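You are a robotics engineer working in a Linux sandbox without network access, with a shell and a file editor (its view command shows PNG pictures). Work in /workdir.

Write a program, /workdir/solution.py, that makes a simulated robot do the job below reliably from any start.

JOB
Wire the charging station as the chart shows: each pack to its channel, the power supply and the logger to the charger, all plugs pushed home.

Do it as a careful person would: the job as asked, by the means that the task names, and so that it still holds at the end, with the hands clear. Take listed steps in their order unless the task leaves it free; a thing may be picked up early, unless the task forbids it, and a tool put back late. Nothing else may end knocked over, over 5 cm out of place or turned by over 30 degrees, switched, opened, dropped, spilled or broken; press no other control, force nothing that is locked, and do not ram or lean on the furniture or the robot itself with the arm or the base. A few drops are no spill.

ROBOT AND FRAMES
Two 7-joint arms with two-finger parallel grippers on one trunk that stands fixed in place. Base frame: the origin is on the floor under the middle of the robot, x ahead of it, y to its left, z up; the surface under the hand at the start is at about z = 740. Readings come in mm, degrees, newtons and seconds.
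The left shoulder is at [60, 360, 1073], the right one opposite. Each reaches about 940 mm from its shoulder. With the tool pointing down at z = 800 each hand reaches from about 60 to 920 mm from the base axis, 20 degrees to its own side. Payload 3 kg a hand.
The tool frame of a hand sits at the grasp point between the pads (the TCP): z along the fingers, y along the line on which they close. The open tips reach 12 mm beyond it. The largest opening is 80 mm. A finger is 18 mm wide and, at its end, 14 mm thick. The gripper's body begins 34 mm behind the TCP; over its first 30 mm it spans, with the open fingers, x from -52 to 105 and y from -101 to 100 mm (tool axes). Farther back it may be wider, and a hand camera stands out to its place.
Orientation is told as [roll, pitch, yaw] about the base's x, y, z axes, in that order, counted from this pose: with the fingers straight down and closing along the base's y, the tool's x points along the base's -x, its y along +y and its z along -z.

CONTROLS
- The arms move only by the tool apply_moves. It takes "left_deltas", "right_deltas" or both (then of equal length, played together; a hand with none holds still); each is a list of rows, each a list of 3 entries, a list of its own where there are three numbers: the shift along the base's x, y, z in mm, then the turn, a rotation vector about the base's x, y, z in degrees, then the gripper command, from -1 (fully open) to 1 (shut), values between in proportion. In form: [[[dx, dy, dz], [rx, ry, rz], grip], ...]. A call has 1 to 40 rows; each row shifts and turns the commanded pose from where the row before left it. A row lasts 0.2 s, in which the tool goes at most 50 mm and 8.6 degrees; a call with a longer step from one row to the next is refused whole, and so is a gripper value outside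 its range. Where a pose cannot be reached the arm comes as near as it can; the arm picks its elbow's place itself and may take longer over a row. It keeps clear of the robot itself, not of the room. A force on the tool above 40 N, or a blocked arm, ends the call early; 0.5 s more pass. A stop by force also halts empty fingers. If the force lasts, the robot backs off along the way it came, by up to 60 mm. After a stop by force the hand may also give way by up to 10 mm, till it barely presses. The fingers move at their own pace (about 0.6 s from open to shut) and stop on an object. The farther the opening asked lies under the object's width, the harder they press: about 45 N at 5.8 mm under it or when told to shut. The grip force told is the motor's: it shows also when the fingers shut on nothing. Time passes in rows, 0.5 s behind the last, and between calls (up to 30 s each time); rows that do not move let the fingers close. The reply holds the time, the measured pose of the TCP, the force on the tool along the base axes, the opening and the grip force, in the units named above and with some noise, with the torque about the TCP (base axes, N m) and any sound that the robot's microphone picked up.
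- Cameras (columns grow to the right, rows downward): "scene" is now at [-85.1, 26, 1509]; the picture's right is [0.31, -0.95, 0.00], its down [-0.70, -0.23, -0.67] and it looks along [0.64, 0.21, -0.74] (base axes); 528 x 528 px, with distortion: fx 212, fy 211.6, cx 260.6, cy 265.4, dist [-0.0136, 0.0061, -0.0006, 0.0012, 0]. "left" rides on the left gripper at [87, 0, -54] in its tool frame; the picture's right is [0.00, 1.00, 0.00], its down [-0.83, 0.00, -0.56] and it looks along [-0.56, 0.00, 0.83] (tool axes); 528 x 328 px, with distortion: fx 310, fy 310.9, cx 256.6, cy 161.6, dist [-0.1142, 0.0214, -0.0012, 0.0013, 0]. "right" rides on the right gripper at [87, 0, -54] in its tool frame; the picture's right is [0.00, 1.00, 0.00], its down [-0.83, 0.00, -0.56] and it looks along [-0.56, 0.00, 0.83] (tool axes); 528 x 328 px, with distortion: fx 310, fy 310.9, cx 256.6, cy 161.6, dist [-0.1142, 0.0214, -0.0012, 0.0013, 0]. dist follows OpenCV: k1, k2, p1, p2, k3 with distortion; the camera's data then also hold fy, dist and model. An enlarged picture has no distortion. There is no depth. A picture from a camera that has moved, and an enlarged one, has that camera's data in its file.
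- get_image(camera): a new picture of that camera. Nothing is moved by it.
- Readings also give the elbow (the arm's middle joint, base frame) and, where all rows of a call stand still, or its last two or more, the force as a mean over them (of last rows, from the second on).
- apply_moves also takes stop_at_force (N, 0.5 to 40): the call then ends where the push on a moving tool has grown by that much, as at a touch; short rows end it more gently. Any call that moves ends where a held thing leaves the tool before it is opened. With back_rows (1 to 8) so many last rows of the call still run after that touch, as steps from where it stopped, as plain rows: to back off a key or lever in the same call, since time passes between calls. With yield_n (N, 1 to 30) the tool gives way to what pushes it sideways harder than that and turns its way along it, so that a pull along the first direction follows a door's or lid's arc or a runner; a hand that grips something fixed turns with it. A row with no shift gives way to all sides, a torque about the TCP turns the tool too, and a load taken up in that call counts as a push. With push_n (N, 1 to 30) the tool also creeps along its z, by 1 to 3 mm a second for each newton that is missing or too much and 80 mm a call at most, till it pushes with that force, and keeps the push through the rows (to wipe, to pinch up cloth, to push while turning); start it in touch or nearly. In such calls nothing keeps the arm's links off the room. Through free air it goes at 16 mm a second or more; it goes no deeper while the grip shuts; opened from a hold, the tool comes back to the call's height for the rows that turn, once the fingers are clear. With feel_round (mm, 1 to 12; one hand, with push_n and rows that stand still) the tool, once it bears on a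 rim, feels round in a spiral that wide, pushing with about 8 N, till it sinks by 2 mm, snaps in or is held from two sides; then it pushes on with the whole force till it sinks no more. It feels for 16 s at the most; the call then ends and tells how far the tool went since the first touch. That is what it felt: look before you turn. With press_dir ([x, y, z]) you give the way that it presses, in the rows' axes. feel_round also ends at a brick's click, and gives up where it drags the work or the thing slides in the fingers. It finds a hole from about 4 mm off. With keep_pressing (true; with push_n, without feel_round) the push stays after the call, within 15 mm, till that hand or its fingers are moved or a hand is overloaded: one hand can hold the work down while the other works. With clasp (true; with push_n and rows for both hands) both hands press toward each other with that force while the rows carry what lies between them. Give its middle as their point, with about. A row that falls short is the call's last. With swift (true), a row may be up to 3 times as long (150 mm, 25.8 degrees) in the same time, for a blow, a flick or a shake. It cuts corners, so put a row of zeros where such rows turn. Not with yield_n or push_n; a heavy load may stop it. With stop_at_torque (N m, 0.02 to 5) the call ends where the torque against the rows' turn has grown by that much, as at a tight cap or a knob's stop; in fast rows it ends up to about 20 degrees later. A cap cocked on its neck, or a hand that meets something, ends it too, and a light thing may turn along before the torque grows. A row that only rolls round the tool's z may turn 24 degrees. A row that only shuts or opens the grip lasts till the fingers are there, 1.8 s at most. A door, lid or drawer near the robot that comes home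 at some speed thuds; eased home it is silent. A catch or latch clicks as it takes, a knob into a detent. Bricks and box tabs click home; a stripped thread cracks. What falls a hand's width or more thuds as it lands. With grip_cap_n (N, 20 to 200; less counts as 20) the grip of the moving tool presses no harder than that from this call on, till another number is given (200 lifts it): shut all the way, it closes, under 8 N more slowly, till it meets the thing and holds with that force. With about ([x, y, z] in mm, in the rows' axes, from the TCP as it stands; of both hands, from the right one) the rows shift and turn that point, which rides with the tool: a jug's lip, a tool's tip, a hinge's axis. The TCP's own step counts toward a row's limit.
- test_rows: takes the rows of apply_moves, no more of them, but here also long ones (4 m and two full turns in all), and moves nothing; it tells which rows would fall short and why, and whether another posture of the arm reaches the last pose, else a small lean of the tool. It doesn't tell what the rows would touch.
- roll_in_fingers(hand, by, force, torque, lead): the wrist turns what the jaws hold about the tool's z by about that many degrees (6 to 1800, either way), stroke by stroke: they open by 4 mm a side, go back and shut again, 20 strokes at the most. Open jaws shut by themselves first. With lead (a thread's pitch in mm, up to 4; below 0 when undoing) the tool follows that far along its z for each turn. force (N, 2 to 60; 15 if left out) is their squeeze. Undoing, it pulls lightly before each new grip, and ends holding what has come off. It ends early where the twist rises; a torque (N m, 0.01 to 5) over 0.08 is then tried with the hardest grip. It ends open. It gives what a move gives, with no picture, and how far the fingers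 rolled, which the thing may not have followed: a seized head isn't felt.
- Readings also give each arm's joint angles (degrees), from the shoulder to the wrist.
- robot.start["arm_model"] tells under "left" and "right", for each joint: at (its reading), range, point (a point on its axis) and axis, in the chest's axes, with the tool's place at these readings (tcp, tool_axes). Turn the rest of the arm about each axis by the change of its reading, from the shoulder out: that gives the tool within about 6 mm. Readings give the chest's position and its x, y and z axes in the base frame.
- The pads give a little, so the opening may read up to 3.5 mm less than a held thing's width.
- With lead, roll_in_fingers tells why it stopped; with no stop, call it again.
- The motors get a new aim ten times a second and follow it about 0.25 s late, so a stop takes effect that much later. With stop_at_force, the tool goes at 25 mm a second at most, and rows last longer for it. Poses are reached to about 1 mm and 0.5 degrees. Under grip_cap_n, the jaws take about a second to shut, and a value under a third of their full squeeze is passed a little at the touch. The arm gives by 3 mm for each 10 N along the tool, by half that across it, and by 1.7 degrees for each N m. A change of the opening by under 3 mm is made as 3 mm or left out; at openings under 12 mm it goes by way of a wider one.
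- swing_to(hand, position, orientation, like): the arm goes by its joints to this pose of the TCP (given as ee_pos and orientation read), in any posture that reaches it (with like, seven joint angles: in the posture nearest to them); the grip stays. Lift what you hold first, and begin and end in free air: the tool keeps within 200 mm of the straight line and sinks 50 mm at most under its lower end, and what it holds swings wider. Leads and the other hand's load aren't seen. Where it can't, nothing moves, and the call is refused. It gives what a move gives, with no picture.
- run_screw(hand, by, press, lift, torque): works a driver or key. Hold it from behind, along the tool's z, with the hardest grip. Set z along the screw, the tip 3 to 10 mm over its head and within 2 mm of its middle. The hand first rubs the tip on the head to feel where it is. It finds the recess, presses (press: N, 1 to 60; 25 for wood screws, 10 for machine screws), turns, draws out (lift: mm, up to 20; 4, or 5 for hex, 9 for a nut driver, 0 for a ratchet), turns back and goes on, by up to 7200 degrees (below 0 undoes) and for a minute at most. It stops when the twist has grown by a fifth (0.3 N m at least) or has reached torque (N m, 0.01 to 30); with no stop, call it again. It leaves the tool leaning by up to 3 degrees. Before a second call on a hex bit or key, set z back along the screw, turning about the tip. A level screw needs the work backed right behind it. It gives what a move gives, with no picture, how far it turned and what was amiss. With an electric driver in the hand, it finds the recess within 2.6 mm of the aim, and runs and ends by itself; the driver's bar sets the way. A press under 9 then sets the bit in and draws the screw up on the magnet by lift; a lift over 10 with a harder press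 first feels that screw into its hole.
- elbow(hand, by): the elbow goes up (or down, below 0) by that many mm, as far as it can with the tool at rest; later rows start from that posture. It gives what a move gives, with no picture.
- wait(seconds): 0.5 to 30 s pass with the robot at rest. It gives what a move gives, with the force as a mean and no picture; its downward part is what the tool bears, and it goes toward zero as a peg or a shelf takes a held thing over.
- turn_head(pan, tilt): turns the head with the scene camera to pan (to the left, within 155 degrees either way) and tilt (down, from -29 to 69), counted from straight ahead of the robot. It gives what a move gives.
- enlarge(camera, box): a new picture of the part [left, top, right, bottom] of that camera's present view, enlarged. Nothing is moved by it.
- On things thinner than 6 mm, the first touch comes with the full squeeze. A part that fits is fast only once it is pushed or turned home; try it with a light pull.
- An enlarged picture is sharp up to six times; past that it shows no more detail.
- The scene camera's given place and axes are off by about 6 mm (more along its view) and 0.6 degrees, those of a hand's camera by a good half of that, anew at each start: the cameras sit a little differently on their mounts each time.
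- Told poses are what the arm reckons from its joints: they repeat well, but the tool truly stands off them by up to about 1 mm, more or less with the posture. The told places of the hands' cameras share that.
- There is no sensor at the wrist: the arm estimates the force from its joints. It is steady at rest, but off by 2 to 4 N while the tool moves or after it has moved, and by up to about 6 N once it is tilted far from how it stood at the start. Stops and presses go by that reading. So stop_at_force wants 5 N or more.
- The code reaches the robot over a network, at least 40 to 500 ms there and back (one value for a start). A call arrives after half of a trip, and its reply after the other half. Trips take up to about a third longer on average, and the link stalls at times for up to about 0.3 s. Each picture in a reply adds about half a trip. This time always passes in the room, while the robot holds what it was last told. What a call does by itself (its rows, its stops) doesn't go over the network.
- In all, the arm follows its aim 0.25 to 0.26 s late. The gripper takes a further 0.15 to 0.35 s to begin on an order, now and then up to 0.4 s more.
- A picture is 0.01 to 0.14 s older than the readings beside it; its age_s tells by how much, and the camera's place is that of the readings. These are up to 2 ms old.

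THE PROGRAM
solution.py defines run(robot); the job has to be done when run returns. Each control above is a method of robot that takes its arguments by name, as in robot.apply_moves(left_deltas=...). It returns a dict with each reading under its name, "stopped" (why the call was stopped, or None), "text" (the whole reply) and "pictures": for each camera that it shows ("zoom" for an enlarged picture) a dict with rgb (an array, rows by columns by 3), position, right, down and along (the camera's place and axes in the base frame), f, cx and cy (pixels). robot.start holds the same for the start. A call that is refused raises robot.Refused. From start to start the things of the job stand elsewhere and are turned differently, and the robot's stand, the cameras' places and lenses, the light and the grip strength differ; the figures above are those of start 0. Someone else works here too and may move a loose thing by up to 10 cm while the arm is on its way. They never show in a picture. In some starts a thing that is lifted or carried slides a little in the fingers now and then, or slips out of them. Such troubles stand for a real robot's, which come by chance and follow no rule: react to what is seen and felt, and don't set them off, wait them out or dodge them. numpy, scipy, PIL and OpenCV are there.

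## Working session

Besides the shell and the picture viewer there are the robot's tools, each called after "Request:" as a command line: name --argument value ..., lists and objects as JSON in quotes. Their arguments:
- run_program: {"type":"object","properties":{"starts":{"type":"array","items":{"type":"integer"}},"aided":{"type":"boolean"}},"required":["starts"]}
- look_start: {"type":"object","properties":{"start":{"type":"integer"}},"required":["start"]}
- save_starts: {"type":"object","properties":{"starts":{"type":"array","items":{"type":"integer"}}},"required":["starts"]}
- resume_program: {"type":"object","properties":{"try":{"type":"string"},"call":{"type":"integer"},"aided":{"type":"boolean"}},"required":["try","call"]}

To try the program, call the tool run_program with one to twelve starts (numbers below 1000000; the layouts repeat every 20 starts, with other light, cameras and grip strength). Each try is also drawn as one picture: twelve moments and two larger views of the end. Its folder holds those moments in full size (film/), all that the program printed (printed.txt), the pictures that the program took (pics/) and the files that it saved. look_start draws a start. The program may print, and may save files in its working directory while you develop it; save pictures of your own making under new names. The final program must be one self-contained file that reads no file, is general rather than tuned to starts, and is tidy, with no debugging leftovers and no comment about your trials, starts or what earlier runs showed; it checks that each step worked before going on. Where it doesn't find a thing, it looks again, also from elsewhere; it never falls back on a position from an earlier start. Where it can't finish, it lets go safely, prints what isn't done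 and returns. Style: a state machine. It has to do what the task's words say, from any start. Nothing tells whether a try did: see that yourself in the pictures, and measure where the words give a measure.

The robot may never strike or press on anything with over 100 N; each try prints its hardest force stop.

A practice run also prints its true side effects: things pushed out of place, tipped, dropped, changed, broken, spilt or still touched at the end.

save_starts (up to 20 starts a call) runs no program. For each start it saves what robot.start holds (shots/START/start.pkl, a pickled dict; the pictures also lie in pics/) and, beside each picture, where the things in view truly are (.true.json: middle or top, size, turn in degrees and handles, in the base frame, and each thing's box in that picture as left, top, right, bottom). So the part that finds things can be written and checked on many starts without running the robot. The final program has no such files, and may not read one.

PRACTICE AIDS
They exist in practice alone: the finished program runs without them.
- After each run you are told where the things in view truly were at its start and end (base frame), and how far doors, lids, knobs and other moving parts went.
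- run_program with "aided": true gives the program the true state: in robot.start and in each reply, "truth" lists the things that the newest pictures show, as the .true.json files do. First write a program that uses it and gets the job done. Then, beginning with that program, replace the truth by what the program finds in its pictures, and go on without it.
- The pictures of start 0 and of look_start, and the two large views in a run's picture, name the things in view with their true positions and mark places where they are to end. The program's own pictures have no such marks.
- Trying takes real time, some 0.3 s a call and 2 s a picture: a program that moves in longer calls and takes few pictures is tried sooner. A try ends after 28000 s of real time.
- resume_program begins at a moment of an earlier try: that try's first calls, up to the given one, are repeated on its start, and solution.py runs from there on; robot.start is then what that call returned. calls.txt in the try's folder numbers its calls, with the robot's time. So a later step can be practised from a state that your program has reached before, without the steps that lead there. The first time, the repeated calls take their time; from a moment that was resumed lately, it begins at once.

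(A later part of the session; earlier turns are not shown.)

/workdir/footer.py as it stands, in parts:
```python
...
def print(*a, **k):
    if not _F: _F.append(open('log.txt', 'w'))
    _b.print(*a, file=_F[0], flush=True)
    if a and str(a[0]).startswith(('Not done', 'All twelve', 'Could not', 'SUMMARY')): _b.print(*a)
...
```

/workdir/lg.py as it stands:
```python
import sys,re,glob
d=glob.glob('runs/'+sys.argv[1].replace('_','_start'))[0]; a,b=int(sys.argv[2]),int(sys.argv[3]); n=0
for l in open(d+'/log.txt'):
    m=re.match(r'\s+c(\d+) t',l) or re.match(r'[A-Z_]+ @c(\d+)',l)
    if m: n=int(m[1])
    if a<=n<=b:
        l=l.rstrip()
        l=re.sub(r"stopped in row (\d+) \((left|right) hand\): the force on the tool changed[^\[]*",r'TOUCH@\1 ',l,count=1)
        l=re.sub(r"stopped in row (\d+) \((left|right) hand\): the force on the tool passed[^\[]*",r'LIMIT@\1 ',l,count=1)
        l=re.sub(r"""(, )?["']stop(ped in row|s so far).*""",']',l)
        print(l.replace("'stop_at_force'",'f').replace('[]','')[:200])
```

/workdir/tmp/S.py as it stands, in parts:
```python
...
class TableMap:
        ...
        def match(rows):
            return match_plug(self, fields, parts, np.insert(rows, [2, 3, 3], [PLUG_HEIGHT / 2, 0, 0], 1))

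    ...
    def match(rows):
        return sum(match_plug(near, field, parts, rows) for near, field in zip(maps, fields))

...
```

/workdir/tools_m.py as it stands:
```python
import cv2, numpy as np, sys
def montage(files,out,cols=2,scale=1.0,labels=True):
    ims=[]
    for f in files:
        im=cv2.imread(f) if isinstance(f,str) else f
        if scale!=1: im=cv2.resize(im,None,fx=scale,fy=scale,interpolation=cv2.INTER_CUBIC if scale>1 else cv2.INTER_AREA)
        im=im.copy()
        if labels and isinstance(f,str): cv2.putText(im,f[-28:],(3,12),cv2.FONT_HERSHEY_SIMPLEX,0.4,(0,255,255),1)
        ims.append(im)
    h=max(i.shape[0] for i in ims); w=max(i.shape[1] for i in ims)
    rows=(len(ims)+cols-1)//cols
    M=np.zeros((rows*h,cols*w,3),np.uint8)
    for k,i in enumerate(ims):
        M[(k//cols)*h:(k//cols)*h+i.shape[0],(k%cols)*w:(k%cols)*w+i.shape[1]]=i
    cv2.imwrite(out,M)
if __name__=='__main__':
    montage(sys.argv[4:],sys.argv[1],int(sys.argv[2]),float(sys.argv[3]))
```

```bash
cd /workdir && python3 lg.py 028_98 65 141 | cut -c1-200 | grep -v "rank\|^    0a"; echo; python3 lg.py 028_99 122 150 | cut -c1-230 | grep -v "rank\|^    0a"
```

```text
CHOOSE @c65
    -> 4a white PLUG_IN goal 11 right cost 0.0 [-52.6 -69.5  14.9] yaw -12 tilt 15 open 29
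APPROACH @c65
   c66 t108.0 r n14 [-53.  -69.6  85.5] y30 p-7.6 w 29.2 F [1.1, 0.6, -1.2] J 44 45 -10 92 11 36 -1
   c68 t110.9 r n8 [-52.  -69.6  76.8] y-12 p-15.3 w 29.2 F [0.8, 2.3, -0.8] J 61 50 -28 93 15 32 44
    near white [-45.3 -71.6   6. ] -14 shift [-0.5 -0.5] -2 q 1
TAKE @c69
   c70 t116.3 r n18 [-52.9 -69.4  14.6] y-14 p-15.2 w 29.2 F [2.1, 0.8, 0.0] J 59 57 -25 90 16 29 45 {f: 8}
   c71 t117.9 r n2 [-52.8 -69.7  14.6] y-14 p-15.2 w 16.2 F [2.2, -0.5, 2.3] J 59 57 -25 90 16 29 45
GAUGE @c71
   c72 t121.4 r n13 [-125.8 -239.6   62. ] y-0 p0.4 w 16.2 F [1.6, 2.2, -0.8] J 45 31 -18 121 19 30 12
    gauge white exp [  5.5   0.  -10.4] 15.0 got [ 4.5  0.  -7.2] 8.9 q 53.1
INSERT @c73
   c74 t125.1 r n11 [ -28.  -294.9   38. ] y0 p-10.2 w 16.2 F [0.6, 0.7, -1.3] J 35 41 -16 112 20 20 5
   c75 t128.3 r n29 [ -23.7 -294.3   38. ] y-0 p-9.9 w 15.8 F [-1.3, 0.0, -0.6] J 35 42 -16 110 20 21 5 {f: 24} TOUCH@12 
   c76 t134.0 r n10 [ -16.1 -295.1   42.8] y0 p-8.7 w 15.8 F [-2.4, -0.1, -0.8] J 34 42 -16 108 19 24 5 {'push_n': 28, 'feel_round': 4} stopped in row 10 (right hand): it sank and bears again, or is h
   c77 t136.9 r n31 [ -15.9 -295.    42.9] y0 p-8.3 w 15.8 F [-6.2, -1.2, 1.9] J 34 42 -16 108 19 25 5 {f: 32} TOUCH@10 
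    push white 11 right FAILED dev [-1.7  0.   4.9]
   c78 t138.9 r n6 [ -33.3 -295.    42.5] y0 p-8.5 w 15.8 F [1.3, 0.4, -2.5] J 35 40 -16 112 19 22 6
GAUGE @c78
   c79 t141.5 r n9 [-125.6 -240.    61.9] y-0 p-0.0 w 15.8 F [1.1, -0.2, -0.5] J 43 31 -16 122 17 30 14
    gauge white exp [ 4.5  0.  -7.2] 8.9 got [ 4.4 -0.1 -6.5] 7.1 q 55.3
INSERT @c80
   c81 t145.3 r n11 [ -27.8 -295.2   36.7] y0 p-10.4 w 15.8 F [-0.6, 0.4, 0.2] J 34 41 -15 112 18 20 6
   c82 t148.4 r n29 [ -23.7 -294.    36.4] y-0 p-9.4 w 15.8 F [-1.0, 1.6, -1.6] J 33 42 -15 110 18 21 6 {f: 24} TOUCH@12 
   c83 t156.8 r n10 [ -18.4 -295.1   43.2] y0 p-8.2 w 15.8 F [-1.2, 1.1, -0.8] J 33 41 -15 108 17 24 7 {'push_n': 28, 'feel_round': 4} stopped in row 10 (right hand): it sank and bears again, or is he
   c84 t160.2 r n31 [ -16.2 -295.2   43.1] y0 p-7.4 w 15.8 F [-3.8, 1.0, -0.8] J 32 42 -15 107 17 26 7 {f: 32} TOUCH@13 
    push white 11 right FAILED dev [-2.3 -0.3  6.3]
   c85 t162.2 r n6 [ -33.9 -295.2   42.6] y0 p-8.0 w 15.8 F [2.9, 0.5, -0.5] J 33 40 -15 112 17 23 7
LAY_DOWN @c85
   c86 t164.6 r n7 [ -85.  -239.9   62.6] y0 p-7.0 w 15.8 F [0.6, 0.0, -1.1] J 42 34 -16 118 15 23 15
   c87 t167.6 r n11 [ -84.9 -240.    16.3] y0 p-7.4 w 15.8 F [0.2, 1.6, 0.7] J 39 40 -14 116 16 18 14 {f: 8} TOUCH@11 
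   c88 t169.1 r n2 [ -84.9 -240.    16.3] y0 p-7.4 w 25.9 F [0.3, 1.6, 0.6] J 39 40 -14 116 16 18 14
SURVEY @c88
   c89 t170.5 r n3 [ -85.4 -240.    56.1] y0 p-7.4 w 25.9 F [-0.2, 0.2, -0.2] J 41 35 -16 118 15 22 15
   c90 t173.2 r n10 [ -55.2 -239.9  199.6] y0 p-0.1 w 50.0 F [0.4, 1.5, -1.0] J 39 24 -18 107 9 50 17
   c91 t176.2 r n11 [-260.5 -545.2  290. ] y-0 p0.1 w 50.0 F [0.2, 1.3, 0.3] J 23 -30 -31 151 -18 57 5
CHOOSE @c93
    -> 4b white PLUG_IN goal 8 left cost 1.7 [-72.5 -52.   15.4] yaw 29 tilt 21 open 32
APPROACH @c93
   c94 t183.6 l n14 [-72.5 -51.8  86.2] y-13 p-7.9 w 32.0 F [0.7, -0.4, 0.2] J 35 33 -8 114 5 26 12
   c96 t186.5 l n8 [-72.4 -51.3  76.5] y29 p-21.1 w 32.0 F [-1.0, 1.2, -1.5] J 62 40 -33 116 4 20 62
    near white [-67.4 -47.    6. ] 38 shift [-1.2  0.2] 2 q 1
TAKE @c97
   c98 t192.0 l n18 [-73.1 -52.2  14.6] y31 p-21.0 w 32.0 F [-0.8, 1.2, 0.1] J 59 48 -30 112 6 16 65 {f: 8}
   c99 t194.1 l n2 [-73.2 -52.3  14.9] y31 p-21.0 w 16.2 F [-0.7, 1.2, 0.6] J 59 48 -30 112 6 16 65
GAUGE @c99
   c100 t196.7 l n9 [-125.8  -99.9   62.2] y0 p-0.0 w 16.2 F [-0.2, 0.7, 0.0] J 42 35 -9 112 9 34 27
    gauge white exp [  4.4   0.  -10.9] 21.0 got [  5.   -0.1 -11.7] 20.2 q 69.1
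INSERT @c101
   c102 t200.3 l n10 [-30.8 -99.6  41. ] y-0 p-20.1 w 16.2 F [-0.1, 1.2, -0.9] J 46 47 -17 104 3 14 33
   c103 t205.0 l n27 [-15.5 -99.8  41.4] y0 p-19.8 w 16.2 F [-1.7, 0.8, -0.6] J 44 48 -16 100 3 16 33 {f: 24} TOUCH@20 ['heard: snap']
    push white 8 left OK dev [1.8 0.1 0.1]
RELEASE @c103
   c104 t206.6 l n2 [-14.6 -99.6  41.1] y0 p-20.3 w 25.2 F [-1.1, 1.3, -0.8] J 45 48 -17 100 3 16 33
   c105 t208.0 l n3 [-19.3 -99.9  76.6] y0 p-20.3 w 25.2 F [-1.5, 1.4, -0.6] J 46 44 -18 103 2 18 33
SURVEY @c105
   c106 t210.8 l n10 [-19.5 -99.7 199.9] y0 p-0.1 w 50.0 F [-0.2, 0.6, 0.1] J 36 35 -9 88 6 57 25
   c107 t215.0 l n16 [-240.8  445.6  290.8] y0 p0.2 w 50.0 F [-0.1, 1.3, -0.1] J 9 -17 -36 140 -12 55 -18
CHOOSE @c109
    -> 4a white PLUG_IN goal 11 right cost 1.0 [ -81.2 -242.7   14.9] yaw -20 tilt 15 open 29
APPROACH @c109
   c110 t221.2 r n11 [ -81.2 -242.7   85.5] y22 p-7.7 w 29.2 F [1.6, 1.0, -1.1] J 40 31 -15 119 18 24 -11
   c112 t224.1 r n8 [ -81.3 -243.4   76.7] y-20 p-15.2 w 29.2 F [0.2, 1.1, 0.2] J 59 37 -32 121 21 19 34
    near white [ -73.6 -245.9    6. ] -20 shift [ 0.1 -0.5] -0 q 1
TAKE @c113
   c114 t229.4 r n18 [ -79.9 -242.5   14.9] y-21 p-15.1 w 29.2 F [2.8, 0.9, 0.7] J 55 45 -27 117 24 14 34 {f: 8}
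   c115 t231.0 r n2 [ -79.9 -242.4   14.8] y-21 p-15.1 w 16.2 F [2.8, 0.9, 0.7] J 55 45 -27 117 24 14 34
GAUGE @c115
   c116 t233.4 r n8 [-126.  -240.6   62.3] y0 p-0.2 w 16.2 F [0.6, 1.4, -2.3] J 48 32 -21 122 22 30 10
    gauge white exp [  5.4   0.  -10.7] 15.0 got [ 2.4  0.4 -6.1] 15.2 q 57.3
LAY_DOWN @c117
   c118 t236.3 r n6 [ -94.  -240.    61.1] y-0 p-15.1 w 16.2 F [0.2, 2.2, -0.5] J 50 34 -22 124 22 11 12
   c119 t239.3 r n11 [ -93.4 -240.    15.1] y-0 p-15.1 w 16.2 F [0.8, 1.3, -0.5] J 46 41 -17 121 24 7 11 {f: 8}
   c120 t240.9 r n2 [ -93.5 -240.1   15.1] y-0 p-15.0 w 26.3 F [0.9, 1.2, -0.3] J 46 41 -17 121 24 7 11
SURVEY @c120
   c121 t242.5 r n4 [ -93.9 -239.7   56.7] y0 p-15.0 w 26.3 F [1.1, 0.6, 0.4] J 49 35 -21 124 22 11 12
   c122 t245.3 r n10 [ -55.  -240.2  199.2] y0 p-0.1 w 50.0 F [1.0, -0.2, -0.3] J 47 26 -26 107 14 51 13
   c123 t248.5 r n11 [-260.1 -545.4  289.9] y0 p-0.1 w 50.0 F [1.0, 1.1, -1.2] J 29 -32 -37 151 -22 58 8
CHOOSE @c125
    -> 4a white PLUG_IN goal 11 right cost 3.9 [ -93.8 -248.7   14.9] yaw -31 tilt 15 open 23
APPROACH @c125
   c126 t254.7 r n10 [ -94.9 -248.    85.4] y11 p-7.9 w 23.0 F [1.1, -0.2, -0.1] J 47 30 -22 122 22 23 -2
   c128 t257.6 r n8 [ -92.8 -249.1   76.4] y-31 p-15.0 w 23.0 F [0.4, 0.9, -0.1] J 66 38 -38 122 25 22 44
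    near white [ -86.4 -253.4    6. ] -30 shift [ 0.5 -0.5] 1 q 1
TAKE @c129
   c130 t263.1 r n18 [ -93.3 -249.5   14.9] y-30 p-15.3 w 23.0 F [3.1, 1.2, 1.4] J 61 46 -32 119 29 16 40 {f: 8}
   c131 t264.7 r n2 [ -93.3 -249.6   14.9] y-30 p-15.3 w 16.2 F [3.0, 1.5, 0.2] J 61 46 -32 119 29 16 40
GAUGE @c131
   c132 t267.3 r n9 [-125.  -239.8   61.6] y0 p0.1 w 16.2 F [1.9, 0.1, -1.4] J 49 32 -22 121 24 31 9
    gauge white exp [  5.4   0.  -10.7] 15.0 got [ 2.1  0.  -5.2] 15.5 q 57.8
LAY_DOWN @c133
   c134 t270.1 r n6 [-103.5 -240.    61.3] y0 p-15.4 w 16.2 F [0.9, 0.2, -1.5] J 53 34 -24 126 24 11 11
   c135 t273.1 r n11 [-103.4 -240.5   15.7] y-0 p-15.5 w 16.2 F [1.2, 0.1, 0.1] J 47 40 -17 123 26 6 9 {f: 8}
   c136 t274.8 r n2 [-103.6 -240.3   15.9] y-0 p-15.5 w 26.3 F [1.1, 0.4, -0.2] J 47 40 -17 123 26 6 9
SURVEY @c136
   c137 t276.4 r n4 [-103.6 -240.    56. ] y-0 p-15.5 w 26.3 F [1.8, 0.1, -1.1] J 52 35 -23 126 27 10 8
   c138 t279.1 r n10 [ -54.9 -240.4  200.4] y-0 p-0.1 w 50.0 F [1.1, 0.0, 0.3] J 48 26 -28 107 15 51 13
   c139 t282.3 r n11 [-261.5 -544.1  289.9] y-0 p-0.1 w 50.0 F [0.5, 0.7, -0.8] J 31 -33 -39 151 -24 58 10
CHOOSE @c141
    -> 0a yellow PLUG_IN goal 7 left cost 4.1 [-93.6 -85.7  14.9] yaw 44 tilt 15 open 29   ENTRY [ 1.7 15.5  0. ]
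APPROACH @c141

   c122 t221.9 l n11 [-34.5 294.6  41.9] y-0 p-29.9 w 10.8 F [-1.2, 0.7, -0.8] J -20 40 20 126 34 -17 -43
   c123 t225.4 l n29 [-27.9 295.5  40.5] y0 p-29.9 w 10.8 F [-3.0, -0.5, 0.9] J -20 40 20 125 34 -16 -43 {f: 24} TOUCH@14 
   c124 t241.0 l n10 [-24.1 296.5  36.9] y-1 p-27.9 w 11.2 F [-2.7, 0.6, -1.0] J -19 40 18 123 32 -12 -42 {'push_n': 28, 'feel_round': 4} stopped in row 10 (left hand): it sank and bears again, or is 
   c125 t244.3 l n32 [-23.5 296.5  35.9] y-1 p-27.5 w 11.2 F [-4.7, 0.0, -0.4] J -18 40 17 123 32 -11 -42 {f: 32} TOUCH@12 
    push black 0 left FAILED dev [-4.3  1.4 -6.2]
   c126 t246.2 l n6 [-40.7 296.8  37. ] y-1 p-28.0 w 11.2 F [-3.1, 2.2, 0.1] J -22 39 21 127 31 -14 -42
GAUGE @c126
   c127 t248.7 l n9 [-125.4  239.6   62. ] y0 p0.1 w 11.2 F [0.0, 2.3, -0.7] J 22 25 -20 133 20 25 -15
    gauge black exp [  4.8  -0.1 -14. ] 31.2 got [  4.2  -0.1 -14.3] 31.9 q 14.5
INSERT @c128
   c129 t252.4 l n11 [-34.2 294.1  42.5] y-0 p-30.1 w 11.2 F [-1.8, 1.1, -0.1] J -20 40 20 126 31 -17 -40
   c130 t255.8 l n29 [-27.6 295.7  41.6] y0 p-29.6 w 11.2 F [-6.5, 0.7, 0.8] J -18 40 18 125 31 -15 -40 {f: 24} TOUCH@13 
   c131 t272.9 l n10 [-24.5 295.3  31.5] y-0 p-30.1 w 11.2 F [-9.4, -1.2, 7.7] J -18 42 18 124 29 -17 -38 {'push_n': 28, 'feel_round': 4}  ['the left tool went since the first touch: [3.1, -0.3, -10.1
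   c132 t278.0 l n31 [-16.7 295.6  21.6] y0 p-28.4 w 11.2 F [-6.9, 0.1, 0.0] J -14 43 14 121 30 -14 -38 {f: 32} TOUCH@22 
    push black 0 left FAILED dev [  2.1   0.6 -21.2]
   c133 t279.9 l n6 [-32.5 296.1  23.1] y0 p-28.8 w 11.2 F [-0.3, -0.1, 3.8] J -18 42 17 125 29 -16 -38
LAY_DOWN @c133
   c134 t283.4 l n13 [-92.7 119.1  61. ] y-0 p-23.8 w 11.2 F [-1.8, 1.6, -1.0] J 27 31 -6 133 48 -8 -26
   c135 t286.1 l n10 [-90.5 120.1  20.1] y-0 p-23.7 w 11.2 F [-3.3, 0.8, 4.7] J 18 37 3 130 45 -14 -26 {f: 8}
   c136 t288.6 l n2 [-90.3 120.2  20.7] y-0 p-23.7 w 21.3 F [-1.3, 1.3, -0.9] J 19 37 3 130 45 -14 -26
SURVEY @c136
   c137 t289.9 l n3 [-90.6 119.8  52.6] y0 p-23.8 w 21.3 F [-1.0, 2.4, -0.7] J 26 32 -4 132 48 -9 -26
   c138 t292.9 l n11 [-55.2 120.3 200.6] y0 p-0.4 w 50.0 F [-0.1, 1.2, -1.2] J 51 22 -42 116 20 48 -2
   c139 t295.8 l n11 [-239.9  445.9  289. ] y-0 p-0.2 w 50.0 F [-1.6, 0.6, -1.3] J 33 -26 -58 139 -26 58 -8
CHOOSE @c141
    -> 4b white PLUG_IN goal 11 right cost 0.0 [-122.2 -109.1   14.9] yaw -5 tilt 15 open 29
APPROACH @c141
   c142 t302.1 r n13 [-122.3 -109.7   84.9] y37 p-7.6 w 28.7 F [-0.4, 2.2, 2.4] J 32 34 4 113 -5 26 2
   c144 t304.8 r n8 [-122.3 -109.1   76.7] y-5 p-15.4 w 28.7 F [0.9, 1.4, 2.3] J 53 35 -16 115 -5 20 49
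    near white [-115.3 -109.8    6. ] -5 shift [-1.  0.] 0 q 1
TAKE @c145
   c146 t310.1 r n18 [-122.5 -109.3   14.6] y-5 p-14.8 w 28.7 F [0.6, 2.4, 2.3] J 51 44 -14 112 -3 15 50 {f: 8}
   c147 t311.4 r n2 [-122.5 -109.3   14.5] y-5 p-14.8 w 16.1 F [0.5, 2.5, 2.3] J 51 44 -14 112 -3 15 50
GAUGE @c147
   c148 t314.1 r n10 [-125.4 -239.9   62.1] y0 p-0.0 w 16.1 F [0.2, 1.7, 1.0] J 29 30 -4 122 4 28 23
    gauge white exp [  5.5   0.  -10.4] 15.0 got [  5.2   0.3 -10. ] 14.9 q 64.3
INSERT @c149
   c150 t317.8 r n11 [ -30.  -295.4   40.5] y0 p-15.1 w 16.1 F [0.1, 0.8, 3.0] J 26 39 -8 116 0 12 20
```

```bash
cd /workdir && grep -n "gauge white" runs/028_start98/log.txt; ls runs/028_start98/*gauge* runs/028_start99/*gauge* | xargs -n1 basename | tr '\n' ' '; python3 lg.py 028_99 113 122 | cut -c1-200; python3 -c "
from tools_m import montage
montage(['runs/028_start98/d%03d_gauge.jpg'%n for n in (73,80,101,117,133)]+['runs/028_start99/d%03d_gauge.jpg'%n for n in (121,128,149)],'tmp/m.png',3,1.0,True)"
```

```text
78:    gauge white exp [  5.5   0.  -10.4] 15.0 got [ 4.5  0.  -7.2] 8.9 q 53.1
88:    gauge white exp [ 4.5  0.  -7.2] 8.9 got [ 4.4 -0.1 -6.5] 7.1 q 55.3
117:    gauge white exp [  4.4   0.  -10.9] 21.0 got [  5.   -0.1 -11.7] 20.2 q 69.1
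141:    gauge white exp [  5.4   0.  -10.7] 15.0 got [ 2.4  0.4 -6.1] 15.2 q 57.3
163:    gauge white exp [  5.4   0.  -10.7] 15.0 got [ 2.1  0.  -5.2] 15.5 q 57.8
381:    gauge white exp [  4.7   0.  -13.3] 15.0 got [  3.4   0.3 -12.4] 15.6 q 59.2
d057_gauge.jpg d073_gauge.jpg d080_gauge.jpg d101_gauge.jpg d117_gauge.jpg d133_gauge.jpg d152_gauge.jpg d168_gauge.jpg d184_gauge.jpg d200_gauge.jpg d216_gauge.jpg d235_gauge.jpg d268_gauge.jpg d284_gauge.jpg d305_gauge.jpg d321_gauge.jpg d057_gauge.jpg d073_gauge.jpg d089_gauge.jpg d105_gauge.jpg d121_gauge.jpg d128_gauge.jpg d149_gauge.jpg d165_gauge.jpg d184_gauge.jpg d214_gauge.jpg d232_gauge.jpg d248_gauge.jpg d264_gauge.jpg d285_gauge.jpg CHOOSE @c113
    rank 5a>0:48.1 4b>11:50.4 5b>3:53.6 0b>9:56.2 4a>8:60.4 1b>10:62.7
    0a:(-114,-163,-13) 0b:(-126,-212,-13) 1a:(-44,-194,1) 1b:(-43,-241,1) 2a:S2 2b:S4 3a:S5 3b:S1 4a:(-110,-61,-4)C 4b:(-114,-110,-5) 5a:(-43,-9,35) 5b:(-15,-48,33)
    -> 5a black PLUG_IN goal 0 left cost 2.8 [-51.8 -15.   15.4] yaw 19 tilt 21 open 24
APPROACH @c113
   c114 t203.9 l n13 [-51.8 -15.9  85.8] y-23 p-7.8 w 24.1 F [-0.8, 2.2, -0.1] J 35 34 -12 113 14 27 -9
   c116 t206.6 l n8 [-51.8 -14.5  76.5] y19 p-21.1 w 24.1 F [-2.0, 0.8, -0.1] J 60 41 -34 117 17 15 39
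    near black [-44.1  -9.2   6. ] 34 shift [-1.2 -0.5] -1 q 1
TAKE @c117
   c118 t211.5 l n18 [-53.  -15.2  14.8] y18 p-21.1 w 24.1 F [-1.2, 0.9, -0.7] J 55 48 -28 114 18 10 38 {f: 8}
   c119 t213.0 l n2 [-53.1 -15.2  14.8] y18 p-21.1 w 10.8 F [-1.4, 1.1, -0.7] J 55 48 -28 114 18 10 38
GAUGE @c119
   c120 t218.3 l n23 [-125.1  240.5   62.2] y-0 p0.3 w 10.8 F [0.7, 1.5, -1.5] J 23 25 -21 133 22 25 -16
    gauge black exp [  7.1   0.  -12.1] 21.0 got [  4.8  -0.1 -14. ] 31.2 q 15.8
INSERT @c121
   c122 t221.9 l n11 [-34.5 294.6  41.9] y-0 p-29.9 w 10.8 F [-1.2, 0.7, -0.8] J -20 40 20 126 34 -17 -43
```

View /workdir/tmp/m.png

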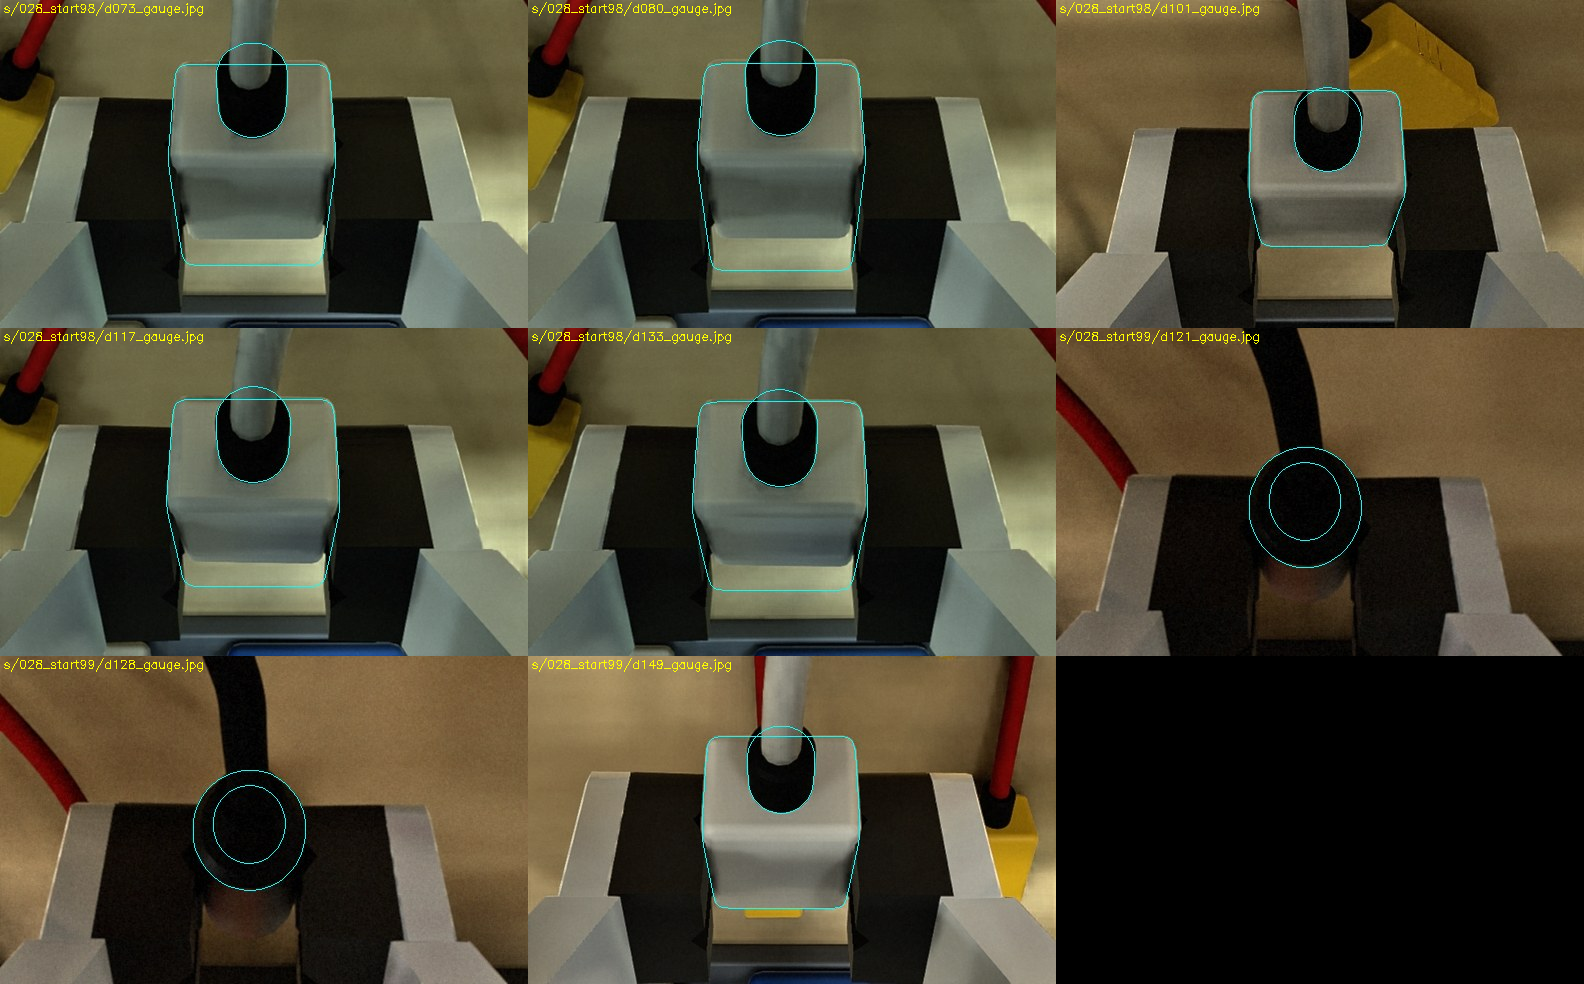

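```bash
cd /workdir && cat > t36.py <<'EOF'
# all gauges with their outcome
import re,glob,pickle,numpy as np
np.set_printoptions(precision=1,suppress=True,linewidth=200)
G=[]
for d in sorted(glob.glob('runs/01[6-9]_*')+glob.glob('runs/02*')):
    try: L=open(d+'/log.txt').read().split('\n')
    except Exception: continue
    arm=None
    for i,l in enumerate(L):
        m=re.match(r'   c(\d+) t\S+ ([lr]) ',l)
        if m: c,arm=int(m[1]),m[2]
        m=re.match(r'    gauge (\w+) exp \[(.*?)\] (\S+) got \[(.*?)\] (\S+) q (\S+)',l)
        if m:
            out='laydown'; dev=None; feel=False
            for k in L[i+1:i+12]:
                feel|='feel_round' in k
                if k.startswith('    push'): out='ok' if ' OK' in k else 'miss'; dev=np.array(k[k.index('[')+1:-1].split(),float); break
                if k.startswith(('LAY_DOWN','INSERT:')): break
            G.append(dict(d=d,c=c+1,arm=arm,kind=m[1],exp=np.r_[np.array(m[2].split(),float),float(m[3])],got=np.r_[np.array(m[4].split(),float),float(m[5])],q=float(m[6]),out=out,dev=dev,feel=feel))
pickle.dump(G,open('tmp/gauges.pkl','wb'))
nose=lambda h:h[2]-16*np.sin(np.radians(h[3]))
for kind in('yellow','white','black'):
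    g=[x for x in G if x['kind']==kind]
    print(kind,len(g),{o:sum(x['out']==o for x in g) for o in('ok','miss','laydown')},'feel ok',sum(x['feel'] and x['out']=='ok' for x in g))
    for x in g:
        if x['out']=='miss' or x['feel'] or x['out']=='laydown' and kind!='yellow': print('   ',x['d'][5:],x['c'],x['arm'],x['out'],'feel'*x['feel'],x['exp'],x['got'],'q',x['q'],'dnose %.1f'%(nose(x['got'])-nose(x['exp'])),x['dev'])
EOF
python3 t36.py | cut -c1-170
```

```text
yellow 631 {'ok': 607, 'miss': 14, 'laydown': 10} feel ok 41
    016_start55 62 r ok feel [  5.3  -0.  -11.2  15. ] [  5.1   0.1 -10.8  15. ] q 74.1 dnose 0.4 [-0.5  0.5  1.9]
    016_start55 493 l ok feel [  4.   0. -12.  21.] [  2.2   0.2 -10.4  22.6] q 67.9 dnose 1.2 [0.  1.  0.6]
    016_start56 98 r ok feel [  8.3   0.  -11.4  15. ] [  6.7  -0.1 -10.3  13.2] q 72.0 dnose 1.6 [0.6 0.1 1.9]
    016_start60 119 l ok feel [  4.6   0.  -13.9  15. ] [  3.4   0.1 -12.5  15.6] q 73.6 dnose 1.2 [ 0.3 -0.6  2.4]
    016_start69 176 r miss feel [  2.8   0.  -15.   21. ] [  1.4   0.4 -13.6  23. ] q 73.4 dnose 0.9 [0.4 1.1 3.1]
    017_start61 195 l ok feel [  9.4   0.  -10.1  10. ] [ 10.6   0.4 -10.4  10.6] q 66.0 dnose -0.5 [1.  0.9 0.7]
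    017_start62 112 l ok feel [  4.2   0.  -15.1  15. ] [  1.1  -0.2 -11.3  16.6] q 71.6 dnose 3.4 [ 0.5 -0.3  2.9]
    017_start62 207 l ok feel [  8.1   0.  -12.3  15. ] [ 5.8  0.3 -9.5 15.2] q 69.8 dnose 2.7 [0.6 0.1 3.2]
    017_start62 228 r ok feel [  5.4   0.  -10.7  15. ] [ 4.   0.  -9.4 15.2] q 72.0 dnose 1.2 [-0.3  0.7  2.1]
    017_start63 91 r ok feel [  4.6   0.  -13.9  15. ] [  3.9   0.  -12.7  14. ] q 73.2 dnose 1.5 [0.8 0.9 2.6]
    017_start64 261 l ok feel [  5.4   0.  -10.6  15. ] [ 5.6  0.  -9.4 14.6] q 70.7 dnose 1.3 [0.1 0.2 1.3]
    017_start66 50 l ok feel [  5.3   0.  -11.1  15. ] [  3.8  -0.4 -10.   14.6] q 68.8 dnose 1.2 [-2.5  0.6  0.6]
    017_start66 253 l ok feel [ 6.4 -0.  -9.5 10. ] [  6.6  -0.4 -11.6   5. ] q 62.3 dnose -0.7 [-0.2 -0.2  3.9]
    017_start66 835 r ok feel [  3.2  -0.  -13.9  21. ] [  1.6  -0.  -12.   22.6] q 72.9 dnose 1.5 [0.  0.6 3.1]
    017_start67 236 r ok feel [  5.3   0.  -11.   15. ] [ 3.   0.  -9.2 15.6] q 70.4 dnose 1.6 [-0.  -0.   1.4]
    017_start70 221 l ok feel [  5.4   0.  -10.7  15. ] [  3.2   0.8 -11.1  18.4] q 71.8 dnose -1.3 [-0.2  1.2  2.5]
    017_start70 488 l ok feel [  5.5  -0.  -10.   15. ] [  5.3   0.2 -10.7   4.5] q 65.9 dnose 2.2 [-0.2  0.8  3.2]
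    017_start71 48 r ok feel [  5.6   0.  -10.1  15. ] [ 4.1 -0.4 -9.7 15.6] q 74.5 dnose 0.2 [ 0.7 -0.1  1.4]
    020_start75 145 l ok feel [  4.5   0.  -14.   15. ] [  3.2   0.5 -12.4  15. ] q 71.2 dnose 1.6 [0.5 0.7 2.9]
    020_start76 114 r ok feel [  8.3   0.  -11.4  15. ] [  5.2  -0.1 -10.4  15.6] q 72.4 dnose 0.8 [-0.3 -0.4  0.5]
    020_start77 231 l ok feel [  8.4   0.  -11.2  15. ] [  8.5   0.2 -11.5  15. ] q 73.1 dnose -0.3 [1.6 2.  0.1]
    020_start78 163 l ok feel [  4.4   0.  -14.4  15. ] [  7.6   0.2 -11.7   5.2] q 64.4 dnose 5.4 [ 0.1 -0.2  2.5]
    020_start79 242 r ok feel [  8.2   0.  -11.7  15. ] [ 13.   -0.4 -13.2  10.6] q 62.5 dnose -0.3 [ 2.3  0.6 -0.7]
    020_start81 225 l ok feel [  5.5   0.  -10.3  15. ] [ 3.9 -0.1 -9.4 15. ] q 69.3 dnose 0.9 [-0.1  0.4  1.2]
    020_start86 844 l miss feel [  3.4   0.  -13.4  21. ] [  6.1   3.8 -14.1  21.5] q 60.1 dnose -0.8 [15.6 -4.5 -1.2]
    020_start86 851 l miss  [  6.1   3.8 -14.1  21.5] [ -1.6   3.6 -15.2  32.8] q 28.9 dnose -3.9 [ 6.4 -1.9 -0.6]
    020_start86 948 l miss feel [  5.3  -0.  -11.   15. ] [ 4.7  3.7 -9.2 15.4] q 62.2 dnose 1.7 [-8.6  1.2 -1.7]
    020_start86 1241 l miss feel [  5.4  -0.  -10.8  15. ] [  8.7   3.9 -10.   11.2] q 56.9 dnose 1.8 [-1.1 -1.1  7.4]
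    023_start75 137 l ok feel [  4.4   0.  -14.4  15. ] [  2.    0.1 -12.5  10. ] q 67.4 dnose 3.3 [-0.7 -0.   2.1]
    023_start75 515 l ok feel [  5.7   0.  -10.6  13.1] [  5.7  -0.2 -11.3   9.3] q 71.7 dnose 0.3 [0.7 0.5 1.4]
    023_start86 75 r ok feel [  5.6   0.  -10.1  15. ] [ 5.2  0.1 -9.8 16. ] q 72.2 dnose 0.0 [-0.4  0.3  1.2]
    024_start47 173 r miss feel [  4.7   0.  -13.4  15. ] [  3.9  -0.1 -12.2  15.6] q 67.9 dnose 1.0 [-5.1  0.4  2.2]
    024_start47 180 r ok feel [  3.9  -0.1 -12.2  15.6] [  3.1   0.2 -12.2  17. ] q 73.5 dnose -0.4 [0.3 0.  2.7]
    026_start88 106 l ok feel [  5.6   0.  -10.1  15. ] [ 4.1  0.3 -8.1 14.6] q 70.3 dnose 2.1 [-0.8  1.4  2.5]
    026_start91 271 l ok feel [  5.4   0.  -10.9  15. ] [  7.2   0.1 -10.1  15. ] q 72.6 dnose 0.8 [0.6 0.6 1.8]
    026_start92 103 l ok feel [  4.6   0.  -13.7  15. ] [  3.2   0.5 -12.8  15.2] q 73.4 dnose 0.8 [0.3 0.8 1.8]
    026_start93 257 l ok feel [  5.5   0.  -10.3  15. ] [ 3.9 -0.2 -9.3 14.6] q 74.3 dnose 1.1 [-0.7  0.9  1.7]
    026_start93 274 r miss feel [  4.5   0.  -14.1  15. ] [  6.4  -0.4 -16.4  12.9] q 55.2 dnose -1.7 [-1.5  1.   4.1]
    027_start107 322 l ok feel [  8.2  -0.  -12.1  15. ] [  9.4   0.5 -11.8  14.6] q 70.5 dnose 0.4 [1.3 0.8 1. ]
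    027_start27 341 l ok feel [  5.4   0.  -10.7  15. ] [  6.2   0.2 -12.2  13. ] q 71.5 dnose -1.0 [0.  0.8 1. ]
    027_start27 420 r miss feel [  4.6   0.  -11.2  19. ] [  5.5   0.1 -15.2  22. ] q 78.0 dnose -4.8 [-1.3 -1.   7.4]
    027_start27 470 l miss feel [  5.4   0.  -10.3  15. ] [  8.   -0.2 -13.8  13.6] q 72.9 dnose -3.1 [ 0.3 -0.   3.1]
    027_start27 477 l ok feel [  8.   -0.2 -13.8  13.6] [  7.8  -0.2 -14.3  14.6] q 75.0 dnose -0.8 [1.4 0.4 1.7]
    027_start81 55 r ok feel [  5.3   0.  -11.1  15. ] [ 5.3 -0.1 -9.9 15.2] q 73.7 dnose 1.1 [1.2 0.4 1.3]
    027_start87 225 r ok feel [  4.7   0.  -13.5  15. ] [  2.9  -0.6 -12.1   7.6] q 70.9 dnose 3.4 [-0.5 -0.6  1.9]
    027_start93 291 l miss feel [  4.6   0.  -13.6  15. ] [ 15.1   0.4 -11.1  10.3] q 47.0 dnose 3.8 [-7.   0.4  5.3]
    027_start93 349 r miss feel [  6.8   0.  -17.3  15. ] [ 10.6   0.  -17.5  16. ] q 73.4 dnose -0.5 [ 4.1  1.1 10. ]
    028_start100 55 l miss feel [  7.5   0.  -12.   19.2] [ 10.3  -0.1 -14.8  19.6] q 61.9 dnose -2.9 [-1.2 -0.2  8.1]
    028_start100 62 l ok feel [ 10.3  -0.1 -14.8  19.6] [  7.9  -0.1 -17.1  23.3] q 62.8 dnose -3.3 [-0.4  1.5  4.2]
    028_start106 201 l ok feel [  5.5   0.  -10.5  15. ] [  4.1   0.6 -10.   16. ] q 70.6 dnose 0.2 [-1.   0.7  1.4]
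    028_start110 57 l ok feel [  4.2  -0.  -11.3  21. ] [ 1.7 -0.1 -9.8 20.6] q 73.3 dnose 1.6 [-1.1  1.1  1.7]
    028_start115 137 l miss  [  4.7  -0.  -13.3  15. ] [  8.   -0.1 -14.6  14.6] q 64.1 dnose -1.2 [ 8.5 -0.1 -2.1]
    028_start127 223 r miss  [  4.6   0.  -13.6  15. ] [  7.6   0.1 -11.5  14.9] q 49.4 dnose 2.1 [7.6 0.7 0.8]
    028_start127 245 r ok feel [  5.3   0.  -11.   15. ] [ 4.4 -0.3 -9.3 13.6] q 72.3 dnose 2.1 [-0.1  0.1  1.6]
    028_start96 121 r ok feel [  5.4   0.  -10.8  15. ] [ 4.1 -0.4 -9.4 15. ] q 73.1 dnose 1.4 [0.7 0.  2.2]
white 169 {'ok': 157, 'miss': 2, 'laydown': 10} feel ok 1
    017_start66 576 l laydown  [ 9.1  0.  -8.6 15. ] [  4.9  -1.  -12.7   2.1] q 49.2 dnose -0.5 None
    020_start86 263 l laydown  [  4.    0.  -11.9  21. ] [  0.    0.1 -11.    0. ] q 18.4 dnose 6.6 None
    020_start86 281 l laydown  [  5.5   0.  -10.4  15. ] [  3.4   0.3 -11.   -4.3] q 27.2 dnose 4.7 None
    020_start86 757 l laydown  [  5.6  -0.  -10.1  15. ] [ 2.3  0.4 -9.5 -0.9] q 26.5 dnose 5.0 None
    020_start86 1284 l laydown  [  5.6   0.  -10.1  15. ] [  5.6  -0.2 -11.9  -0.9] q 15.6 dnose 2.6 None
    023_start86 212 l laydown  [  4.3  -0.  -11.2  21. ] [ 1.6  0.6 -9.5 20.2] q 68.9 dnose 1.9 None
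    026_start89 220 r ok feel [  4.6   0.  -13.8  15. ] [  2.7   0.3 -12.7  14.6] q 67.6 dnose 1.2 [0.4 1.1 1.8]
    026_start89 237 l laydown  [  5.5   0.  -10.2  15. ] [  5.2  -0.4 -10.5   0.7] q 71.0 dnose 3.6 None
    028_start110 277 l laydown  [  5.2  -0.  -11.3  15. ] [  1.6   0.2 -10.   15.9] q 68.7 dnose 1.1 None
    028_start98 73 r miss feel [  5.5   0.  -10.4  15. ] [ 4.5  0.  -7.2  8.9] q 53.1 dnose 4.9 [-1.7  0.   4.9]
    028_start98 80 r miss feel [ 4.5  0.  -7.2  8.9] [ 4.4 -0.1 -6.5  7.1] q 55.3 dnose 1.2 [-2.3 -0.3  6.3]
    028_start98 117 r laydown  [  5.4   0.  -10.7  15. ] [ 2.4  0.4 -6.1 15.2] q 57.3 dnose 4.5 None
    028_start98 133 r laydown  [  5.4   0.  -10.7  15. ] [ 2.1  0.  -5.2 15.5] q 57.8 dnose 5.4 None
black 168 {'ok': 144, 'miss': 14, 'laydown': 10} feel ok 2
    016_start60 84 l miss feel [  3.9   0.  -12.2  21. ] [  3.2   0.2 -13.7  20.1] q 22.7 dnose -1.3 [ 3.1 -5.4  4.4]
    017_start63 166 l laydown feel [  6.   -0.  -15.1  21. ] [  7.6   0.3 -16.9  23.9] q 20.2 dnose -2.5 None
    017_start73 146 l laydown feel [  5.3   0.  -11.3  15. ] [  7.1   0.1 -13.9   8.6] q 32.3 dnose -0.9 None
    017_start73 282 l miss feel [  5.3   0.  -11.2  15. ] [ 8.4  0.  -9.2 17.6] q 17.6 dnose 1.3 [-10.2   0.8  -0.1]
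    017_start73 288 l miss feel [ 8.4  0.  -9.2 17.6] [ 9.8 -0.2 -9.5 11.6] q 19.5 dnose 1.3 [-6.4  0.4  0.3]
    017_start73 307 l laydown  [  5.3   0.  -11.   15. ] [  4.    0.  -10.6   1.5] q 15.8 dnose 4.1 None
    020_start83 81 l laydown  [  5.6   0.  -10.1  15. ] [  4.4  -0.3 -10.5 -11.7] q 44.7 dnose 7.0 None
    020_start86 85 l ok feel [  7.2   0.  -12.   21. ] [  3.9  -0.2 -15.   20.8] q 14.7 dnose -2.9 [13.2 -4.6  5.1]
    020_start86 136 l miss feel [ 5.7  0.  -9.5 15. ] [ 5.3 -0.2 -7.2 18.8] q 6.5 dnose 1.3 [-6.7 -5.1 -7.4]
    020_start86 142 l miss  [ 5.3 -0.2 -7.2 18.8] [ 4.5  0.3 -6.8 18. ] q 7.1 dnose 0.6 [ 5.   0.3 -8.7]
    020_start86 177 l laydown  [  5.6   0.  -10.   15. ] [ -0.    2.8 -13.2  14.8] q 16.0 dnose -3.1 None
    020_start86 192 l miss  [  5.4   0.  -10.6  15. ] [ 6.3 -0.1 -7.5 14.5] q 5.8 dnose 3.2 [ 9.8 -0.1 -6.5]
    020_start86 198 l miss  [ 6.3 -0.1 -7.5 14.5] [ 6.2  0.  -6.7 14.4] q 5.4 dnose 0.8 [10.5 -0.5 -1.8]
    020_start86 331 l miss  [ 5.6  0.  -9.9 15. ] [ 5.2  1.6 -9.9 16.5] q 9.4 dnose -0.4 [10.6  0.2 -7.2]
    020_start86 337 l laydown  [ 5.2  1.6 -9.9 16.5] [  1.9   4.  -11.6   1.5] q 25.8 dnose 2.4 None
    020_start86 365 l laydown  [  5.5   0.  -10.2  15. ] [ 1.   3.7 -9.2 13.8] q 30.0 dnose 1.3 None
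    020_start86 396 l laydown  [  5.5   0.  -10.4  15. ] [ 1.   3.9 -8.5 14.9] q 28.3 dnose 1.9 None
    023_start70 320 l miss feel [ 6.5  0.  -9.3 10. ] [  8.7   0.1 -10.5   8.8] q 25.7 dnose -0.9 [-8.1 -0.7 -4.6]
    026_start90 179 l laydown feel [ 5.5  0.  -9.9 15. ] [  6.5  -0.1 -13.3   6.9] q 37.3 dnose -1.2 None
    026_start92 122 l miss feel [  3.3   0.  -13.8  21. ] [  1.4   0.2 -16.   34. ] q 22.5 dnose -5.4 [-8.7 -0.9  1. ]
    026_start95 257 l miss feel [  8.1   0.  -12.1  15. ] [ 10.    0.2 -12.9  21.7] q 16.9 dnose -2.6 [-6.9 -1.7 -1.8]
    028_start106 144 l miss feel [  8.4   0.  -11.1  15. ] [  6.1   1.3 -16.3   4.1] q 17.6 dnose -2.2 [-9.1  2.5 -0.2]
    028_start106 150 l laydown  [  6.1   1.3 -16.3   4.1] [  5.9   2.2 -15.7   0.9] q 19.5 dnose 1.5 None
    028_start109 416 l ok feel [  9.4   0.  -10.3  10. ] [12.1  0.  -8.9 11.4] q 21.4 dnose 1.0 [-3.1  0.6  2.1]
    028_start99 121 l miss feel [  7.1   0.  -12.1  21. ] [  4.8  -0.1 -14.   31.2] q 15.8 dnose -4.5 [-4.3  1.4 -6.2]
    028_start99 128 l miss feel [  4.8  -0.1 -14.   31.2] [  4.2  -0.1 -14.3  31.9] q 14.5 dnose -0.5 [  2.1   0.6 -21.2]
```

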